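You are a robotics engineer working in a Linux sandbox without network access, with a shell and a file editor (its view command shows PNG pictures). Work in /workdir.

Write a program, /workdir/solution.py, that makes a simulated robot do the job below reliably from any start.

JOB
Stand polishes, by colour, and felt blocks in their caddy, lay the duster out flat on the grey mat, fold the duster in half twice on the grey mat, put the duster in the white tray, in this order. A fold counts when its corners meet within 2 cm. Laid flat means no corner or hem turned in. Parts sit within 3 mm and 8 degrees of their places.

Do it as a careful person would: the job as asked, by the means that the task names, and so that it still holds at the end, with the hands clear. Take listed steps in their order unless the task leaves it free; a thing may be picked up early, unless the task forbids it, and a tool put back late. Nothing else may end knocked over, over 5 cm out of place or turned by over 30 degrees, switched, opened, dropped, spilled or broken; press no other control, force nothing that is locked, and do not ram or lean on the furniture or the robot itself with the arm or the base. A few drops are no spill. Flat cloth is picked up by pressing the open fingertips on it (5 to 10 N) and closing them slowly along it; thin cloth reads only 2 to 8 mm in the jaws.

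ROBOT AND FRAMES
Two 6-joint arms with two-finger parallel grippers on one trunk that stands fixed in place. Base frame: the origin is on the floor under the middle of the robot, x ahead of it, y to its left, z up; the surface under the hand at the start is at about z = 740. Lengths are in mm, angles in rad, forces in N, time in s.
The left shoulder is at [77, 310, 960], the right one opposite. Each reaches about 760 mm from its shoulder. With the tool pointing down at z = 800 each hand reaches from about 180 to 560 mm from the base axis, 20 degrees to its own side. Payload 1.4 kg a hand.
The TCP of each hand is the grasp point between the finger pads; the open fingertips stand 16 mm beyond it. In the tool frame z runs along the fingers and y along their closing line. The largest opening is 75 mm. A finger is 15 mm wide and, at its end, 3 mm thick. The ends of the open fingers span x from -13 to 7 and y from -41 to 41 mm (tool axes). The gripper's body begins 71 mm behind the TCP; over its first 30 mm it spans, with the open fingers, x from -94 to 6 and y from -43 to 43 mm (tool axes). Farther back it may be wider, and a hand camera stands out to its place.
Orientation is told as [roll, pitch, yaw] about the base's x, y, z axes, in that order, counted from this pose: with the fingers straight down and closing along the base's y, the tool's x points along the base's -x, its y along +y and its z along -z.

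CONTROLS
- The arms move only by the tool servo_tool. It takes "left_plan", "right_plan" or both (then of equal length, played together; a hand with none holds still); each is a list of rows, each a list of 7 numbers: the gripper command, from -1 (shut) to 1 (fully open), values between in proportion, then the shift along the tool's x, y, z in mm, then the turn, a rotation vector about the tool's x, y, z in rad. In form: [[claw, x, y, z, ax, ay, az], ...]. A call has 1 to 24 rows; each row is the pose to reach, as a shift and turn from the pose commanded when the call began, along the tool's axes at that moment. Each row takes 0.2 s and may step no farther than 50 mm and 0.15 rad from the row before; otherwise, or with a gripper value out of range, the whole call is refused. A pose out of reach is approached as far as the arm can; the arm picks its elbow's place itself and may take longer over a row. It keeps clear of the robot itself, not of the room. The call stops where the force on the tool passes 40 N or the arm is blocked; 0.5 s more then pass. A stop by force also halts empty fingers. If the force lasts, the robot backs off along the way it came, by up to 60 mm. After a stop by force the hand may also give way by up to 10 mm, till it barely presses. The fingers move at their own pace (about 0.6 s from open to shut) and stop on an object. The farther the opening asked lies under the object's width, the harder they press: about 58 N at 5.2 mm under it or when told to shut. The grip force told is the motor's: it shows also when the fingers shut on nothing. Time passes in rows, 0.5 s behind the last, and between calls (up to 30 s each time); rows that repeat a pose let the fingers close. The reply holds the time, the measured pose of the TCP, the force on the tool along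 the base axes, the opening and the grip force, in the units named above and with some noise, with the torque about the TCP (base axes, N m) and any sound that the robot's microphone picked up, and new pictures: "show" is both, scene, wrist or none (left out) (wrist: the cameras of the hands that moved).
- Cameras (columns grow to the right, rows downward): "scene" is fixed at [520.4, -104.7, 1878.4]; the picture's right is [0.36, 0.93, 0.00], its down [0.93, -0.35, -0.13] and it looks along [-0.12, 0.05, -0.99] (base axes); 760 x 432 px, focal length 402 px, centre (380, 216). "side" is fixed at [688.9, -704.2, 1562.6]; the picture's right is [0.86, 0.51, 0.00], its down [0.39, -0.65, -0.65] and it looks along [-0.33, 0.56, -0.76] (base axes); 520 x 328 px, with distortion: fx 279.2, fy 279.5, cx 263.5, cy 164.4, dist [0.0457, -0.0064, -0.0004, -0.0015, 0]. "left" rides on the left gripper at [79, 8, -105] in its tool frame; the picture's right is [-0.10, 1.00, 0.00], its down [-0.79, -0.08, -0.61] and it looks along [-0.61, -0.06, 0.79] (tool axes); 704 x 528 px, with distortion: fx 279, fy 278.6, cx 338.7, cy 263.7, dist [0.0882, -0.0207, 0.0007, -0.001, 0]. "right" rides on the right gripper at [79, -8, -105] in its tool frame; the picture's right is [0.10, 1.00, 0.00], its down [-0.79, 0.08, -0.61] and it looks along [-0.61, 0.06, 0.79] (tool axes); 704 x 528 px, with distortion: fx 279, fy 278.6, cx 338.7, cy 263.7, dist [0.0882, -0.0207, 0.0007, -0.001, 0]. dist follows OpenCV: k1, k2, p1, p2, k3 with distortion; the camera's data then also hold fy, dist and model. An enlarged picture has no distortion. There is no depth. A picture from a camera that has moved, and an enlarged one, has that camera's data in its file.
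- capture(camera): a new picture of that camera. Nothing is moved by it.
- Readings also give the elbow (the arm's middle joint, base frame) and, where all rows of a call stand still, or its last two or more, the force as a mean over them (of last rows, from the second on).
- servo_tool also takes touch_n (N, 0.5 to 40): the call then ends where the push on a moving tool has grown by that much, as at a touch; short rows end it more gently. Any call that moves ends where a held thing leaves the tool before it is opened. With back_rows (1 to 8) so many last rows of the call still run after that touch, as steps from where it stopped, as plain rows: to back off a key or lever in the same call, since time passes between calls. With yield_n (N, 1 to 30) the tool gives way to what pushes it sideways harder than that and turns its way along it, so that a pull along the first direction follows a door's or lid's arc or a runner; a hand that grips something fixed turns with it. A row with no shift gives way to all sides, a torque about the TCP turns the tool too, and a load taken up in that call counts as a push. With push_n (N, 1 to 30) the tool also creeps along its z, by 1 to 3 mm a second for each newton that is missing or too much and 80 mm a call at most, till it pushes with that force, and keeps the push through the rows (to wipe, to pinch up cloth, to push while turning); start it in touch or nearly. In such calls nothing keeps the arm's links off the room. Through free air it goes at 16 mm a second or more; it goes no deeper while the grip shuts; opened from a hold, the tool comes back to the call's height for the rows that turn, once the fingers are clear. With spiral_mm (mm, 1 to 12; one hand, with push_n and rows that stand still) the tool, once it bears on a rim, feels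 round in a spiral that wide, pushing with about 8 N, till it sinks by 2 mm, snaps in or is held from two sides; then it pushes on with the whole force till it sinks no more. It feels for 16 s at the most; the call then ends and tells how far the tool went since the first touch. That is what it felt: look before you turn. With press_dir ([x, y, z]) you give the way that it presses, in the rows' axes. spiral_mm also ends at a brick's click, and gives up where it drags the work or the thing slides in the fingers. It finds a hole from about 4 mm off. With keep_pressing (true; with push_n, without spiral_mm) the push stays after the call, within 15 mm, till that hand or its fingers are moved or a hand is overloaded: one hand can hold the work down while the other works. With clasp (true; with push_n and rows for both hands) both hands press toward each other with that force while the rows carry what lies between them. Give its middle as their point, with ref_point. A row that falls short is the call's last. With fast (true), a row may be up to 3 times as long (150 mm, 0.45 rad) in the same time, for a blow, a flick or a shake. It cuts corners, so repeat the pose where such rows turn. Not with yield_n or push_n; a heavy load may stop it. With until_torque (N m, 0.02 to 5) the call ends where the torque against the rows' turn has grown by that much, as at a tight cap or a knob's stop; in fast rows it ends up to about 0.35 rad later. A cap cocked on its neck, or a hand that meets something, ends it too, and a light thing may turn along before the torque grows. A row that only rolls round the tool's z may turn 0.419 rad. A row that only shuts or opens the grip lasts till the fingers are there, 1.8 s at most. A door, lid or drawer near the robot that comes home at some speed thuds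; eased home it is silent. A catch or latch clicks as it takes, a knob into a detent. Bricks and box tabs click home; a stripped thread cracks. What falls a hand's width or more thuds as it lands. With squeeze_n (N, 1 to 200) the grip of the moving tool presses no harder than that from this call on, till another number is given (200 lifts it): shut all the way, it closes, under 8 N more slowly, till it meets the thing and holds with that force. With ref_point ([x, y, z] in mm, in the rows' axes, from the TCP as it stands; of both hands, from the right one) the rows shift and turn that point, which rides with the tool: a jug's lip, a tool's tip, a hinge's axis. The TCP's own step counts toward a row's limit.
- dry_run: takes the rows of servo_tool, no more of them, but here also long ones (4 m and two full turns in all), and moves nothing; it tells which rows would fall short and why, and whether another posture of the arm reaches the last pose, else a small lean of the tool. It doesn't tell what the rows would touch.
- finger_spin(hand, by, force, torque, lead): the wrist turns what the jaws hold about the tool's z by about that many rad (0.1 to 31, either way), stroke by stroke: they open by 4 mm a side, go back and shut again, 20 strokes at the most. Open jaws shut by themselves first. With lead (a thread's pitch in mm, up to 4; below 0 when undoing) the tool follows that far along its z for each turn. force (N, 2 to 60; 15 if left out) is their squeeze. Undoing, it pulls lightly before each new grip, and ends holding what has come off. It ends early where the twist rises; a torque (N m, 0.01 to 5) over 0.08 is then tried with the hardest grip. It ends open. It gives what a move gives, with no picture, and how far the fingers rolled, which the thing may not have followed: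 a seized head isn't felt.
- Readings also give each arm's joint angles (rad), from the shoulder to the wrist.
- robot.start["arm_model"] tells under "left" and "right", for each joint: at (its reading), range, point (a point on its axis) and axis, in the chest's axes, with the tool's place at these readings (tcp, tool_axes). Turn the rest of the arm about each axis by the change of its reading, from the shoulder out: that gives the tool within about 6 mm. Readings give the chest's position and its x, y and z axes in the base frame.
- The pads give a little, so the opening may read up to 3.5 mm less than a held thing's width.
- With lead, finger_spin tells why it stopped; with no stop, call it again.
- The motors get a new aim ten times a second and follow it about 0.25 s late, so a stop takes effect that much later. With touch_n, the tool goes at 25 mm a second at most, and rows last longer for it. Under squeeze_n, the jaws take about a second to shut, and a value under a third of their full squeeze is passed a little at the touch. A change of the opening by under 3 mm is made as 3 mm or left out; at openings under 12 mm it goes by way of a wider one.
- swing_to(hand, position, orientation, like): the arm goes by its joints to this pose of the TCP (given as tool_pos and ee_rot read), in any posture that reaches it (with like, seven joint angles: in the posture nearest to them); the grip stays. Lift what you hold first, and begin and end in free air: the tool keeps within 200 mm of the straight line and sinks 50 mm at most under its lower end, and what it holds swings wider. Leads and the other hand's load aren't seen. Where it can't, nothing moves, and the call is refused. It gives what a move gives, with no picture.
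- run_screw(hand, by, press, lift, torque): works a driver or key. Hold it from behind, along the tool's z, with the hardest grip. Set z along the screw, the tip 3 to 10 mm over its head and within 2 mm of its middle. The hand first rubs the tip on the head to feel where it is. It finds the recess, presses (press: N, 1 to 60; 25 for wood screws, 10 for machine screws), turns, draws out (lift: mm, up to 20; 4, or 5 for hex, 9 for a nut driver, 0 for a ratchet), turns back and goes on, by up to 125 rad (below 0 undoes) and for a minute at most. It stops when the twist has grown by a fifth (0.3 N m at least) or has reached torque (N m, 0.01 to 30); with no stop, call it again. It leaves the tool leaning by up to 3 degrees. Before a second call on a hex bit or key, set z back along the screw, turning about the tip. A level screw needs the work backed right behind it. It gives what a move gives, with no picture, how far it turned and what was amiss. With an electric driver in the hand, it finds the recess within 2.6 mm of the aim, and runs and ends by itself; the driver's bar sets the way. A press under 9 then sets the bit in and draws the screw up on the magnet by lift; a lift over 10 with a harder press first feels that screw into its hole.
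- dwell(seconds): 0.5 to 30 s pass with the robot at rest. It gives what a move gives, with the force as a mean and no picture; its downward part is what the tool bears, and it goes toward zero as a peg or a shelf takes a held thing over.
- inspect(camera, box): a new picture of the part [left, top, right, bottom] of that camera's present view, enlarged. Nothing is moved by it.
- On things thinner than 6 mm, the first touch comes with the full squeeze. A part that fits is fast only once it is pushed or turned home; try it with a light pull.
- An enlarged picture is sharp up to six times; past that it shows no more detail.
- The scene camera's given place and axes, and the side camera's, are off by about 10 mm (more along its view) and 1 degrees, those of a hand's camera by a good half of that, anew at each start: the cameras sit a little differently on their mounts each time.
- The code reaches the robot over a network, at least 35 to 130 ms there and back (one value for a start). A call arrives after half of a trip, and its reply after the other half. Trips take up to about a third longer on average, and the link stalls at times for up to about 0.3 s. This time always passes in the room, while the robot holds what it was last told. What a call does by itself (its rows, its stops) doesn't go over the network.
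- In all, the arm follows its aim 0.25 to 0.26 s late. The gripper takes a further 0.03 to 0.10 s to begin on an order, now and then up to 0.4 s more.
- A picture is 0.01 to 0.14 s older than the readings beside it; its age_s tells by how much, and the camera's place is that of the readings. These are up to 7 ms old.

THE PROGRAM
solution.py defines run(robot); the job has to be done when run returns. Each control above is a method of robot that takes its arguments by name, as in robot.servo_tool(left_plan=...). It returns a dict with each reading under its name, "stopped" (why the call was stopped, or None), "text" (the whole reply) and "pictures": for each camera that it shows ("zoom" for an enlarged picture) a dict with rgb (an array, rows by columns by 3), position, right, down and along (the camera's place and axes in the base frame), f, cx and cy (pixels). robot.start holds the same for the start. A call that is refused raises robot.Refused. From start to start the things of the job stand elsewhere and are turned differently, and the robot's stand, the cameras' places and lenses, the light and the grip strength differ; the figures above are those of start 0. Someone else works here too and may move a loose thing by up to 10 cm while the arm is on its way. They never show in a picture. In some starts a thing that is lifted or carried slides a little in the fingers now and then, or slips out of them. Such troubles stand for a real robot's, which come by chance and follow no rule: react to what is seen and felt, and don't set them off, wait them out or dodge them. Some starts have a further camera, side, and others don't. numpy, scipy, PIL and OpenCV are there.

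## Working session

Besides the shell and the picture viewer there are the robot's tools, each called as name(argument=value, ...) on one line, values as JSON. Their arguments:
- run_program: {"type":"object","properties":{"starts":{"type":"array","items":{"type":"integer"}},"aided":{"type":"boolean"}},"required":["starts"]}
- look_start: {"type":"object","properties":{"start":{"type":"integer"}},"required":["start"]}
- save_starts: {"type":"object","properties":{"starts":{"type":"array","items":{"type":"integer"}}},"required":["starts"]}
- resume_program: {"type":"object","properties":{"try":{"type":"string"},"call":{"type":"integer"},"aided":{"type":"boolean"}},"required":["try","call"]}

Start 0 reads:
time_s: 0.0
left_tool_pos: [269.4, 451.2, 964.5]
left_ee_rot: [0.016, 0.014, 0.002]
left_force: [0.0, -0.6, -0.5]
left_wrist_torque: [0.0, 0.01, -0.02]
left_gripper_width: 75.0
left_grip_force: 0.0
left_joint angles: [-0.527, 0.093, 0.0, 1.792, 1.26, 1.59, -0.525]
left_elbow: [98.1, 322.1, 1223.2]
right_tool_pos: [303.9, -138.0, 966.8]
right_ee_rot: [0.009, -0.002, 0.002]
right_force: [-0.2, 0.2, 0.1]
right_wrist_torque: [0.0, 0.03, -0.02]
right_gripper_width: 75.0
right_grip_force: 0.0
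right_joint angles: [0.51, 0.218, 0.0, 1.634, 1.285, 1.564, 0.508]
right_elbow: [126.8, -262.0, 1217.9]
chest position: [0.0, 0.1, 960.0]
chest axes: [[1.0, 0.0, 0.0], [0.0, 1.0, 0.0], [0.0, 0.0, 1.0]]
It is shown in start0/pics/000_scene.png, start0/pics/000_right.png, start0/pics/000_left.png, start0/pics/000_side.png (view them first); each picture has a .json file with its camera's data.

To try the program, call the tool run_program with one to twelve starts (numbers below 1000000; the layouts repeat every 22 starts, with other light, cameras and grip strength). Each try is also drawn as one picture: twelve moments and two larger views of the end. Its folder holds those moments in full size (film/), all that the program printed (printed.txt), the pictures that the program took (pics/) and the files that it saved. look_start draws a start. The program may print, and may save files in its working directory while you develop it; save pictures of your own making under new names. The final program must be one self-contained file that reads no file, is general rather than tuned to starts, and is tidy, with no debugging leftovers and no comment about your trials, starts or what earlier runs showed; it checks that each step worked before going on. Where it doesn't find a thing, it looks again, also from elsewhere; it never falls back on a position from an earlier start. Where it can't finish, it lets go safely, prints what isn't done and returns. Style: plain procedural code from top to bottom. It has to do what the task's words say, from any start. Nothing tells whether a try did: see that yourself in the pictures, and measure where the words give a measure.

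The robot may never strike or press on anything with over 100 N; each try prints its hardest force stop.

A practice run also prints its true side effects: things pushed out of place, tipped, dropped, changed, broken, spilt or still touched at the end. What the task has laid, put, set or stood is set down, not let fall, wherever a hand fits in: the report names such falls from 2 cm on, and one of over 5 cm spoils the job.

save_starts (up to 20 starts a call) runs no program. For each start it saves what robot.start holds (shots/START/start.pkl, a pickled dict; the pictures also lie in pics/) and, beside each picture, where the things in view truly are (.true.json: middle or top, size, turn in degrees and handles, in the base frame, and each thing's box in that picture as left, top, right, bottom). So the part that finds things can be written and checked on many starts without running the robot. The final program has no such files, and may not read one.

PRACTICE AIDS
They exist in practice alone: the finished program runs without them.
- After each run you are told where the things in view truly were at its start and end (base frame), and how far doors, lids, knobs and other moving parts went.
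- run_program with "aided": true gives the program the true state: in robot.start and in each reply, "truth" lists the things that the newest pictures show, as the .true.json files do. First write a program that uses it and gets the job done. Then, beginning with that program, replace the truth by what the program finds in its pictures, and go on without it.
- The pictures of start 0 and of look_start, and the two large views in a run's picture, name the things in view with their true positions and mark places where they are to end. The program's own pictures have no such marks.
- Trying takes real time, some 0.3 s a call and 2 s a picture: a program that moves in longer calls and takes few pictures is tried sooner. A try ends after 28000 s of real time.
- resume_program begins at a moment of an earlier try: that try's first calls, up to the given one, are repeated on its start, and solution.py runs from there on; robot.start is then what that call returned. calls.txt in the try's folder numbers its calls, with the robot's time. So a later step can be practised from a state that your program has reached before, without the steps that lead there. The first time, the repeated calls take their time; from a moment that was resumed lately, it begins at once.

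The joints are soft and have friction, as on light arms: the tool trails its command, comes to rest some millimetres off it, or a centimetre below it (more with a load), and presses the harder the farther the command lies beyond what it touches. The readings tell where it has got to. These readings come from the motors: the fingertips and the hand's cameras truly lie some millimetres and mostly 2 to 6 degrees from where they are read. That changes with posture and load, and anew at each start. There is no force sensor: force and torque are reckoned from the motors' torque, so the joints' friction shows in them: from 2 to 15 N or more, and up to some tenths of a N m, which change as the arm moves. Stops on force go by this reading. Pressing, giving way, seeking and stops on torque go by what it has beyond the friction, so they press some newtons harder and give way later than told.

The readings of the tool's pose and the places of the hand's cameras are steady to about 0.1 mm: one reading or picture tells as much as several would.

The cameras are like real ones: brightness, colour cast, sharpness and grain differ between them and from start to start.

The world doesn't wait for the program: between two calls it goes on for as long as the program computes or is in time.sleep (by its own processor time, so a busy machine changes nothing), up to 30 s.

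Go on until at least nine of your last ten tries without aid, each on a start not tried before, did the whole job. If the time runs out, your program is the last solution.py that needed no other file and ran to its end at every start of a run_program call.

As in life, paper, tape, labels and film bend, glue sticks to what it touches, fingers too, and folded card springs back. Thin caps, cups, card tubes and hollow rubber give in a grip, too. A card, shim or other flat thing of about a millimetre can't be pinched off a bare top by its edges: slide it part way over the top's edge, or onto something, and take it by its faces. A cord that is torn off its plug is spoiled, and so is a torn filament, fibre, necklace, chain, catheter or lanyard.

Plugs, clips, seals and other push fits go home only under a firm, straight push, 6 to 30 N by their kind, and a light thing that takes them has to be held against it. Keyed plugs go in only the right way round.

```bash
cd /workdir; ls -laR . | head -50; for f in start0/pics/*.json; do echo $f; cat $f; echo; done; nproc; free -g; python3 -c "import sys,cv2,scipy,numpy;print(sys.version,cv2.__version__,scipy.__version__,numpy.__version__)"; pip list 2>/dev/null
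```

```text
.:
total 16
drwxr-xr-x  4 agent agent 4096 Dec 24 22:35 .
drwxr-xr-x 22 root  root  4096 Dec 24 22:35 ..
drwxr-xr-x  2 agent agent 4096 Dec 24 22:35 pics
drwxr-xr-x  3 agent agent 4096 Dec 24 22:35 start0

./pics:
total 8
drwxr-xr-x 2 agent agent 4096 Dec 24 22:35 .
drwxr-xr-x 4 agent agent 4096 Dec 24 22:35 ..

./start0:
total 12
drwxr-xr-x 3 agent agent 4096 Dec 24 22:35 .
drwxr-xr-x 4 agent agent 4096 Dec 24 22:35 ..
drwxr-xr-x 2 agent agent 4096 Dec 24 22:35 pics

./start0/pics:
total 1568
drwxr-xr-x 2 agent agent   4096 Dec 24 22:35 .
drwxr-xr-x 3 agent agent   4096 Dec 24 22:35 ..
-rw-r--r-- 1 agent agent    275 Jan  1  1970 000_left.json
-rw-r--r-- 1 agent agent 358224 Jan  1  1970 000_left.png
-rw-r--r-- 1 agent agent    272 Jan  1  1970 000_right.json
-rw-r--r-- 1 agent agent 504405 Jan  1  1970 000_right.png
-rw-r--r-- 1 agent agent    196 Jan  1  1970 000_scene.json
-rw-r--r-- 1 agent agent 434438 Jan  1  1970 000_scene.png
-rw-r--r-- 1 agent agent    276 Jan  1  1970 000_side.json
-rw-r--r-- 1 agent agent 271002 Jan  1  1970 000_side.png
start0/pics/000_left.json
{"position": [191.6, 457.2, 1070.4], "right": [0.0955, 0.9953, 0.0141], "down": [0.7947, -0.0848, 0.6011], "along": [0.5994, -0.0462, -0.7991], "f": 279.0, "cx": 338.7, "cy": 263.7, "fy": 278.6, "dist": [0.0882, -0.0207, 0.0007, -0.001, 0], "model": "radial", "age_s": 0.051}
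start0/pics/000_right.json
{"position": [224.9, -146.8, 1071.1], "right": [-0.0996, 0.995, 0.008], "down": [0.7856, 0.0737, 0.6143], "along": [0.6106, 0.0674, -0.789], "f": 279.0, "cx": 338.7, "cy": 263.7, "fy": 278.6, "dist": [0.0882, -0.0207, 0.0007, -0.001, 0], "model": "radial", "age_s": 0.042}
start0/pics/000_scene.json
{"position": [520.4, -104.7, 1878.4], "right": [0.3556, 0.9347, 0.0], "down": [0.9264, -0.3524, -0.1325], "along": [-0.1238, 0.0471, -0.9912], "f": 401.7, "cx": 380.0, "cy": 216.0, "age_s": 0.095}
start0/pics/000_side.json
{"position": [688.9, -704.2, 1562.6], "right": [0.8609, 0.5087, 0.0], "down": [0.3854, -0.6522, -0.6527], "along": [-0.3321, 0.5619, -0.7576], "f": 279.2, "cx": 263.5, "cy": 164.4, "fy": 279.5, "dist": [0.0457, -0.0064, -0.0004, -0.0015, 0], "model": "radial", "age_s": 0.065}
2
               total        used        free      shared  buff/cache   available
Mem:               3           0           3           0           0           3
Swap:              0           0           0
3.13.15 (main, Aug  5 2026, 12:25:43) [GCC 15.3.0] 4.12.0 1.16.1 2.3.5
```

View /workdir/start0/pics/000_scene.png

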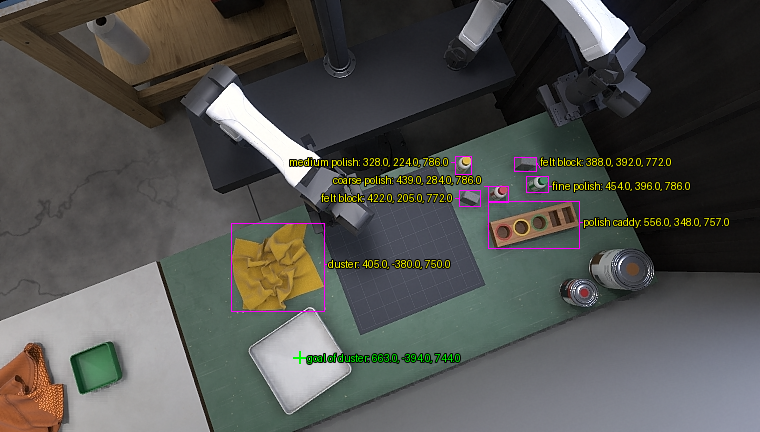

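View /workdir/start0/pics/000_right.png

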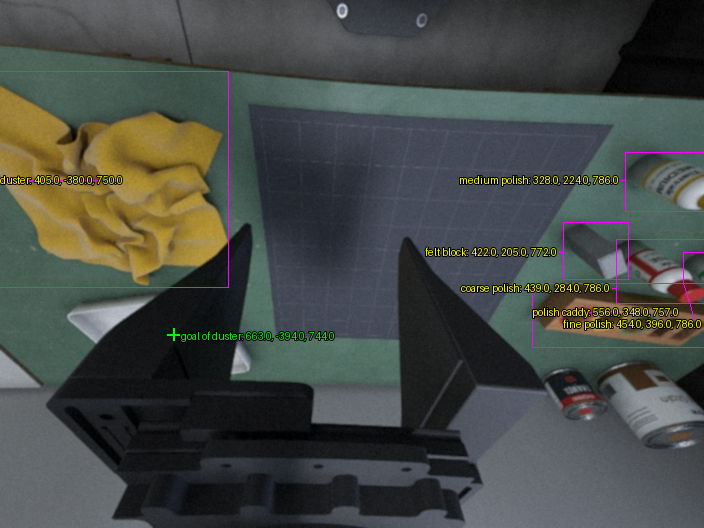

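View /workdir/start0/pics/000_left.png

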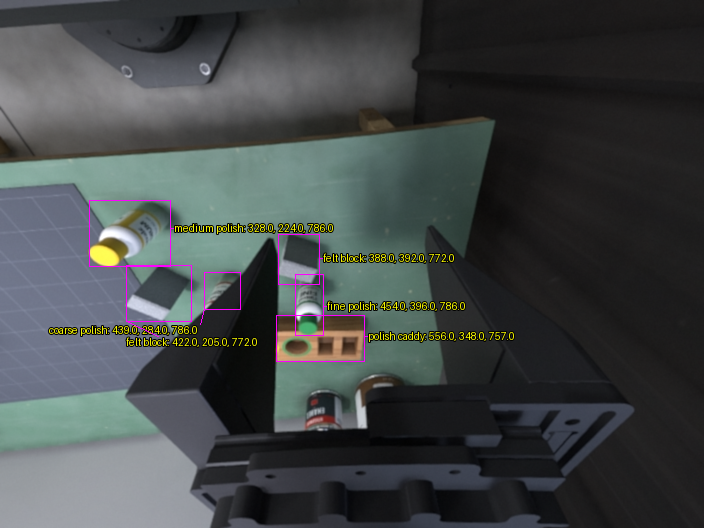

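View /workdir/start0/pics/000_side.png

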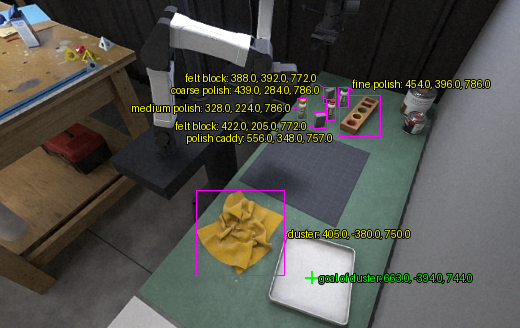

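save_starts(starts=[0,1,2,3,4,5,6,7,8,9,10,11,12,13,14,15,16,17,18,19])

```text
shots/0: start.pkl, pics/000_scene.true.json, pics/000_right.true.json, pics/000_left.true.json, pics/000_side.true.json
shots/1: start.pkl, pics/000_scene.true.json, pics/000_right.true.json, pics/000_left.true.json, pics/000_side.true.json
shots/2: start.pkl, pics/000_scene.true.json, pics/000_right.true.json, pics/000_left.true.json, pics/000_side.true.json
shots/3: start.pkl, pics/000_scene.true.json, pics/000_right.true.json, pics/000_left.true.json, pics/000_side.true.json
shots/4: start.pkl, pics/000_scene.true.json, pics/000_right.true.json, pics/000_left.true.json, pics/000_side.true.json
shots/5: start.pkl, pics/000_scene.true.json, pics/000_right.true.json, pics/000_left.true.json, pics/000_side.true.json
shots/6: start.pkl, pics/000_scene.true.json, pics/000_right.true.json, pics/000_left.true.json, pics/000_side.true.json
shots/7: start.pkl, pics/000_scene.true.json, pics/000_right.true.json, pics/000_left.true.json, pics/000_side.true.json
shots/8: start.pkl, pics/000_scene.true.json, pics/000_right.true.json, pics/000_left.true.json, pics/000_side.true.json
shots/9: start.pkl, pics/000_scene.true.json, pics/000_right.true.json, pics/000_left.true.json, pics/000_side.true.json
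shots/10: start.pkl, pics/000_scene.true.json, pics/000_right.true.json, pics/000_left.true.json, pics/000_side.true.json
shots/11: start.pkl, pics/000_scene.true.json, pics/000_right.true.json, pics/000_left.true.json, pics/000_side.true.json
shots/12: start.pkl, pics/000_scene.true.json, pics/000_right.true.json, pics/000_left.true.json, pics/000_side.true.json
shots/13: start.pkl, pics/000_scene.true.json, pics/000_right.true.json, pics/000_left.true.json, pics/000_side.true.json
shots/14: start.pkl, pics/000_scene.true.json, pics/000_right.true.json, pics/000_left.true.json, pics/000_side.true.json
shots/15: start.pkl, pics/000_scene.true.json, pics/000_right.true.json, pics/000_left.true.json, pics/000_side.true.json
shots/16: start.pkl, pics/000_scene.true.json, pics/000_right.true.json, pics/000_left.true.json, pics/000_side.true.json
shots/17: start.pkl, pics/000_scene.true.json, pics/000_right.true.json, pics/000_left.true.json, pics/000_side.true.json
shots/18: start.pkl, pics/000_scene.true.json, pics/000_right.true.json, pics/000_left.true.json, pics/000_side.true.json
shots/19: start.pkl, pics/000_scene.true.json, pics/000_right.true.json, pics/000_left.true.json, pics/000_side.true.json
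```

save_starts(starts=[20,21,22,23,24,25,26,27,28,29,30,31,32,33,34,35,36,37,38,39])

```text
shots/20: start.pkl, pics/000_scene.true.json, pics/000_right.true.json, pics/000_left.true.json, pics/000_side.true.json
shots/21: start.pkl, pics/000_scene.true.json, pics/000_right.true.json, pics/000_left.true.json, pics/000_side.true.json
shots/22: start.pkl, pics/000_scene.true.json, pics/000_right.true.json, pics/000_left.true.json, pics/000_side.true.json
shots/23: start.pkl, pics/000_scene.true.json, pics/000_right.true.json, pics/000_left.true.json, pics/000_side.true.json
shots/24: start.pkl, pics/000_scene.true.json, pics/000_right.true.json, pics/000_left.true.json, pics/000_side.true.json
shots/25: start.pkl, pics/000_scene.true.json, pics/000_right.true.json, pics/000_left.true.json, pics/000_side.true.json
shots/26: start.pkl, pics/000_scene.true.json, pics/000_right.true.json, pics/000_left.true.json, pics/000_side.true.json
shots/27: start.pkl, pics/000_scene.true.json, pics/000_right.true.json, pics/000_left.true.json, pics/000_side.true.json
shots/28: start.pkl, pics/000_scene.true.json, pics/000_right.true.json, pics/000_left.true.json, pics/000_side.true.json
shots/29: start.pkl, pics/000_scene.true.json, pics/000_right.true.json, pics/000_left.true.json, pics/000_side.true.json
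shots/30: start.pkl, pics/000_scene.true.json, pics/000_right.true.json, pics/000_left.true.json, pics/000_side.true.json
shots/31: start.pkl, pics/000_scene.true.json, pics/000_right.true.json, pics/000_left.true.json, pics/000_side.true.json
shots/32: start.pkl, pics/000_scene.true.json, pics/000_right.true.json, pics/000_left.true.json, pics/000_side.true.json
shots/33: start.pkl, pics/000_scene.true.json, pics/000_right.true.json, pics/000_left.true.json, pics/000_side.true.json
shots/34: start.pkl, pics/000_scene.true.json, pics/000_right.true.json, pics/000_left.true.json, pics/000_side.true.json
shots/35: start.pkl, pics/000_scene.true.json, pics/000_right.true.json, pics/000_left.true.json, pics/000_side.true.json
shots/36: start.pkl, pics/000_scene.true.json, pics/000_right.true.json, pics/000_left.true.json, pics/000_side.true.json
shots/37: start.pkl, pics/000_scene.true.json, pics/000_right.true.json, pics/000_left.true.json, pics/000_side.true.json
shots/38: start.pkl, pics/000_scene.true.json, pics/000_right.true.json, pics/000_left.true.json, pics/000_side.true.json
shots/39: start.pkl, pics/000_scene.true.json, pics/000_right.true.json, pics/000_left.true.json, pics/000_side.true.json
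```

```bash
cd /workdir; mkdir -p dev out; cat > dev/mont.py <<'E'
import cv2,sys,numpy as np
def mont(ims,cols,path,scale=1.0,labels=None):
    ims=[cv2.resize(i,None,fx=scale,fy=scale,interpolation=cv2.INTER_AREA if scale<1 else cv2.INTER_CUBIC) for i in ims]
    h=max(i.shape[0] for i in ims);w=max(i.shape[1] for i in ims)
    rows=(len(ims)+cols-1)//cols
    M=np.zeros((rows*h,cols*w,3),np.uint8)
    for k,i in enumerate(ims):
        if i.ndim==2:i=cv2.cvtColor(i,cv2.COLOR_GRAY2BGR)
        r,c=divmod(k,cols);M[r*h:r*h+i.shape[0],c*w:c*w+i.shape[1]]=i
        if labels: cv2.putText(M,str(labels[k]),(c*w+4,r*h+18),0,0.6,(0,255,255),2)
    cv2.imwrite(path,M)
E
cd dev; python3 -c "
from mont import *
for j,(a,b) in enumerate([(0,6),(6,12),(12,18),(18,24)]):
  mont([cv2.imread(f'../shots/{i}/pics/000_scene.png') for i in range(a,b)],2,f'../out/sc{j}.png',1.0,list(range(a,b)))
"
```

```text
(no output)
```

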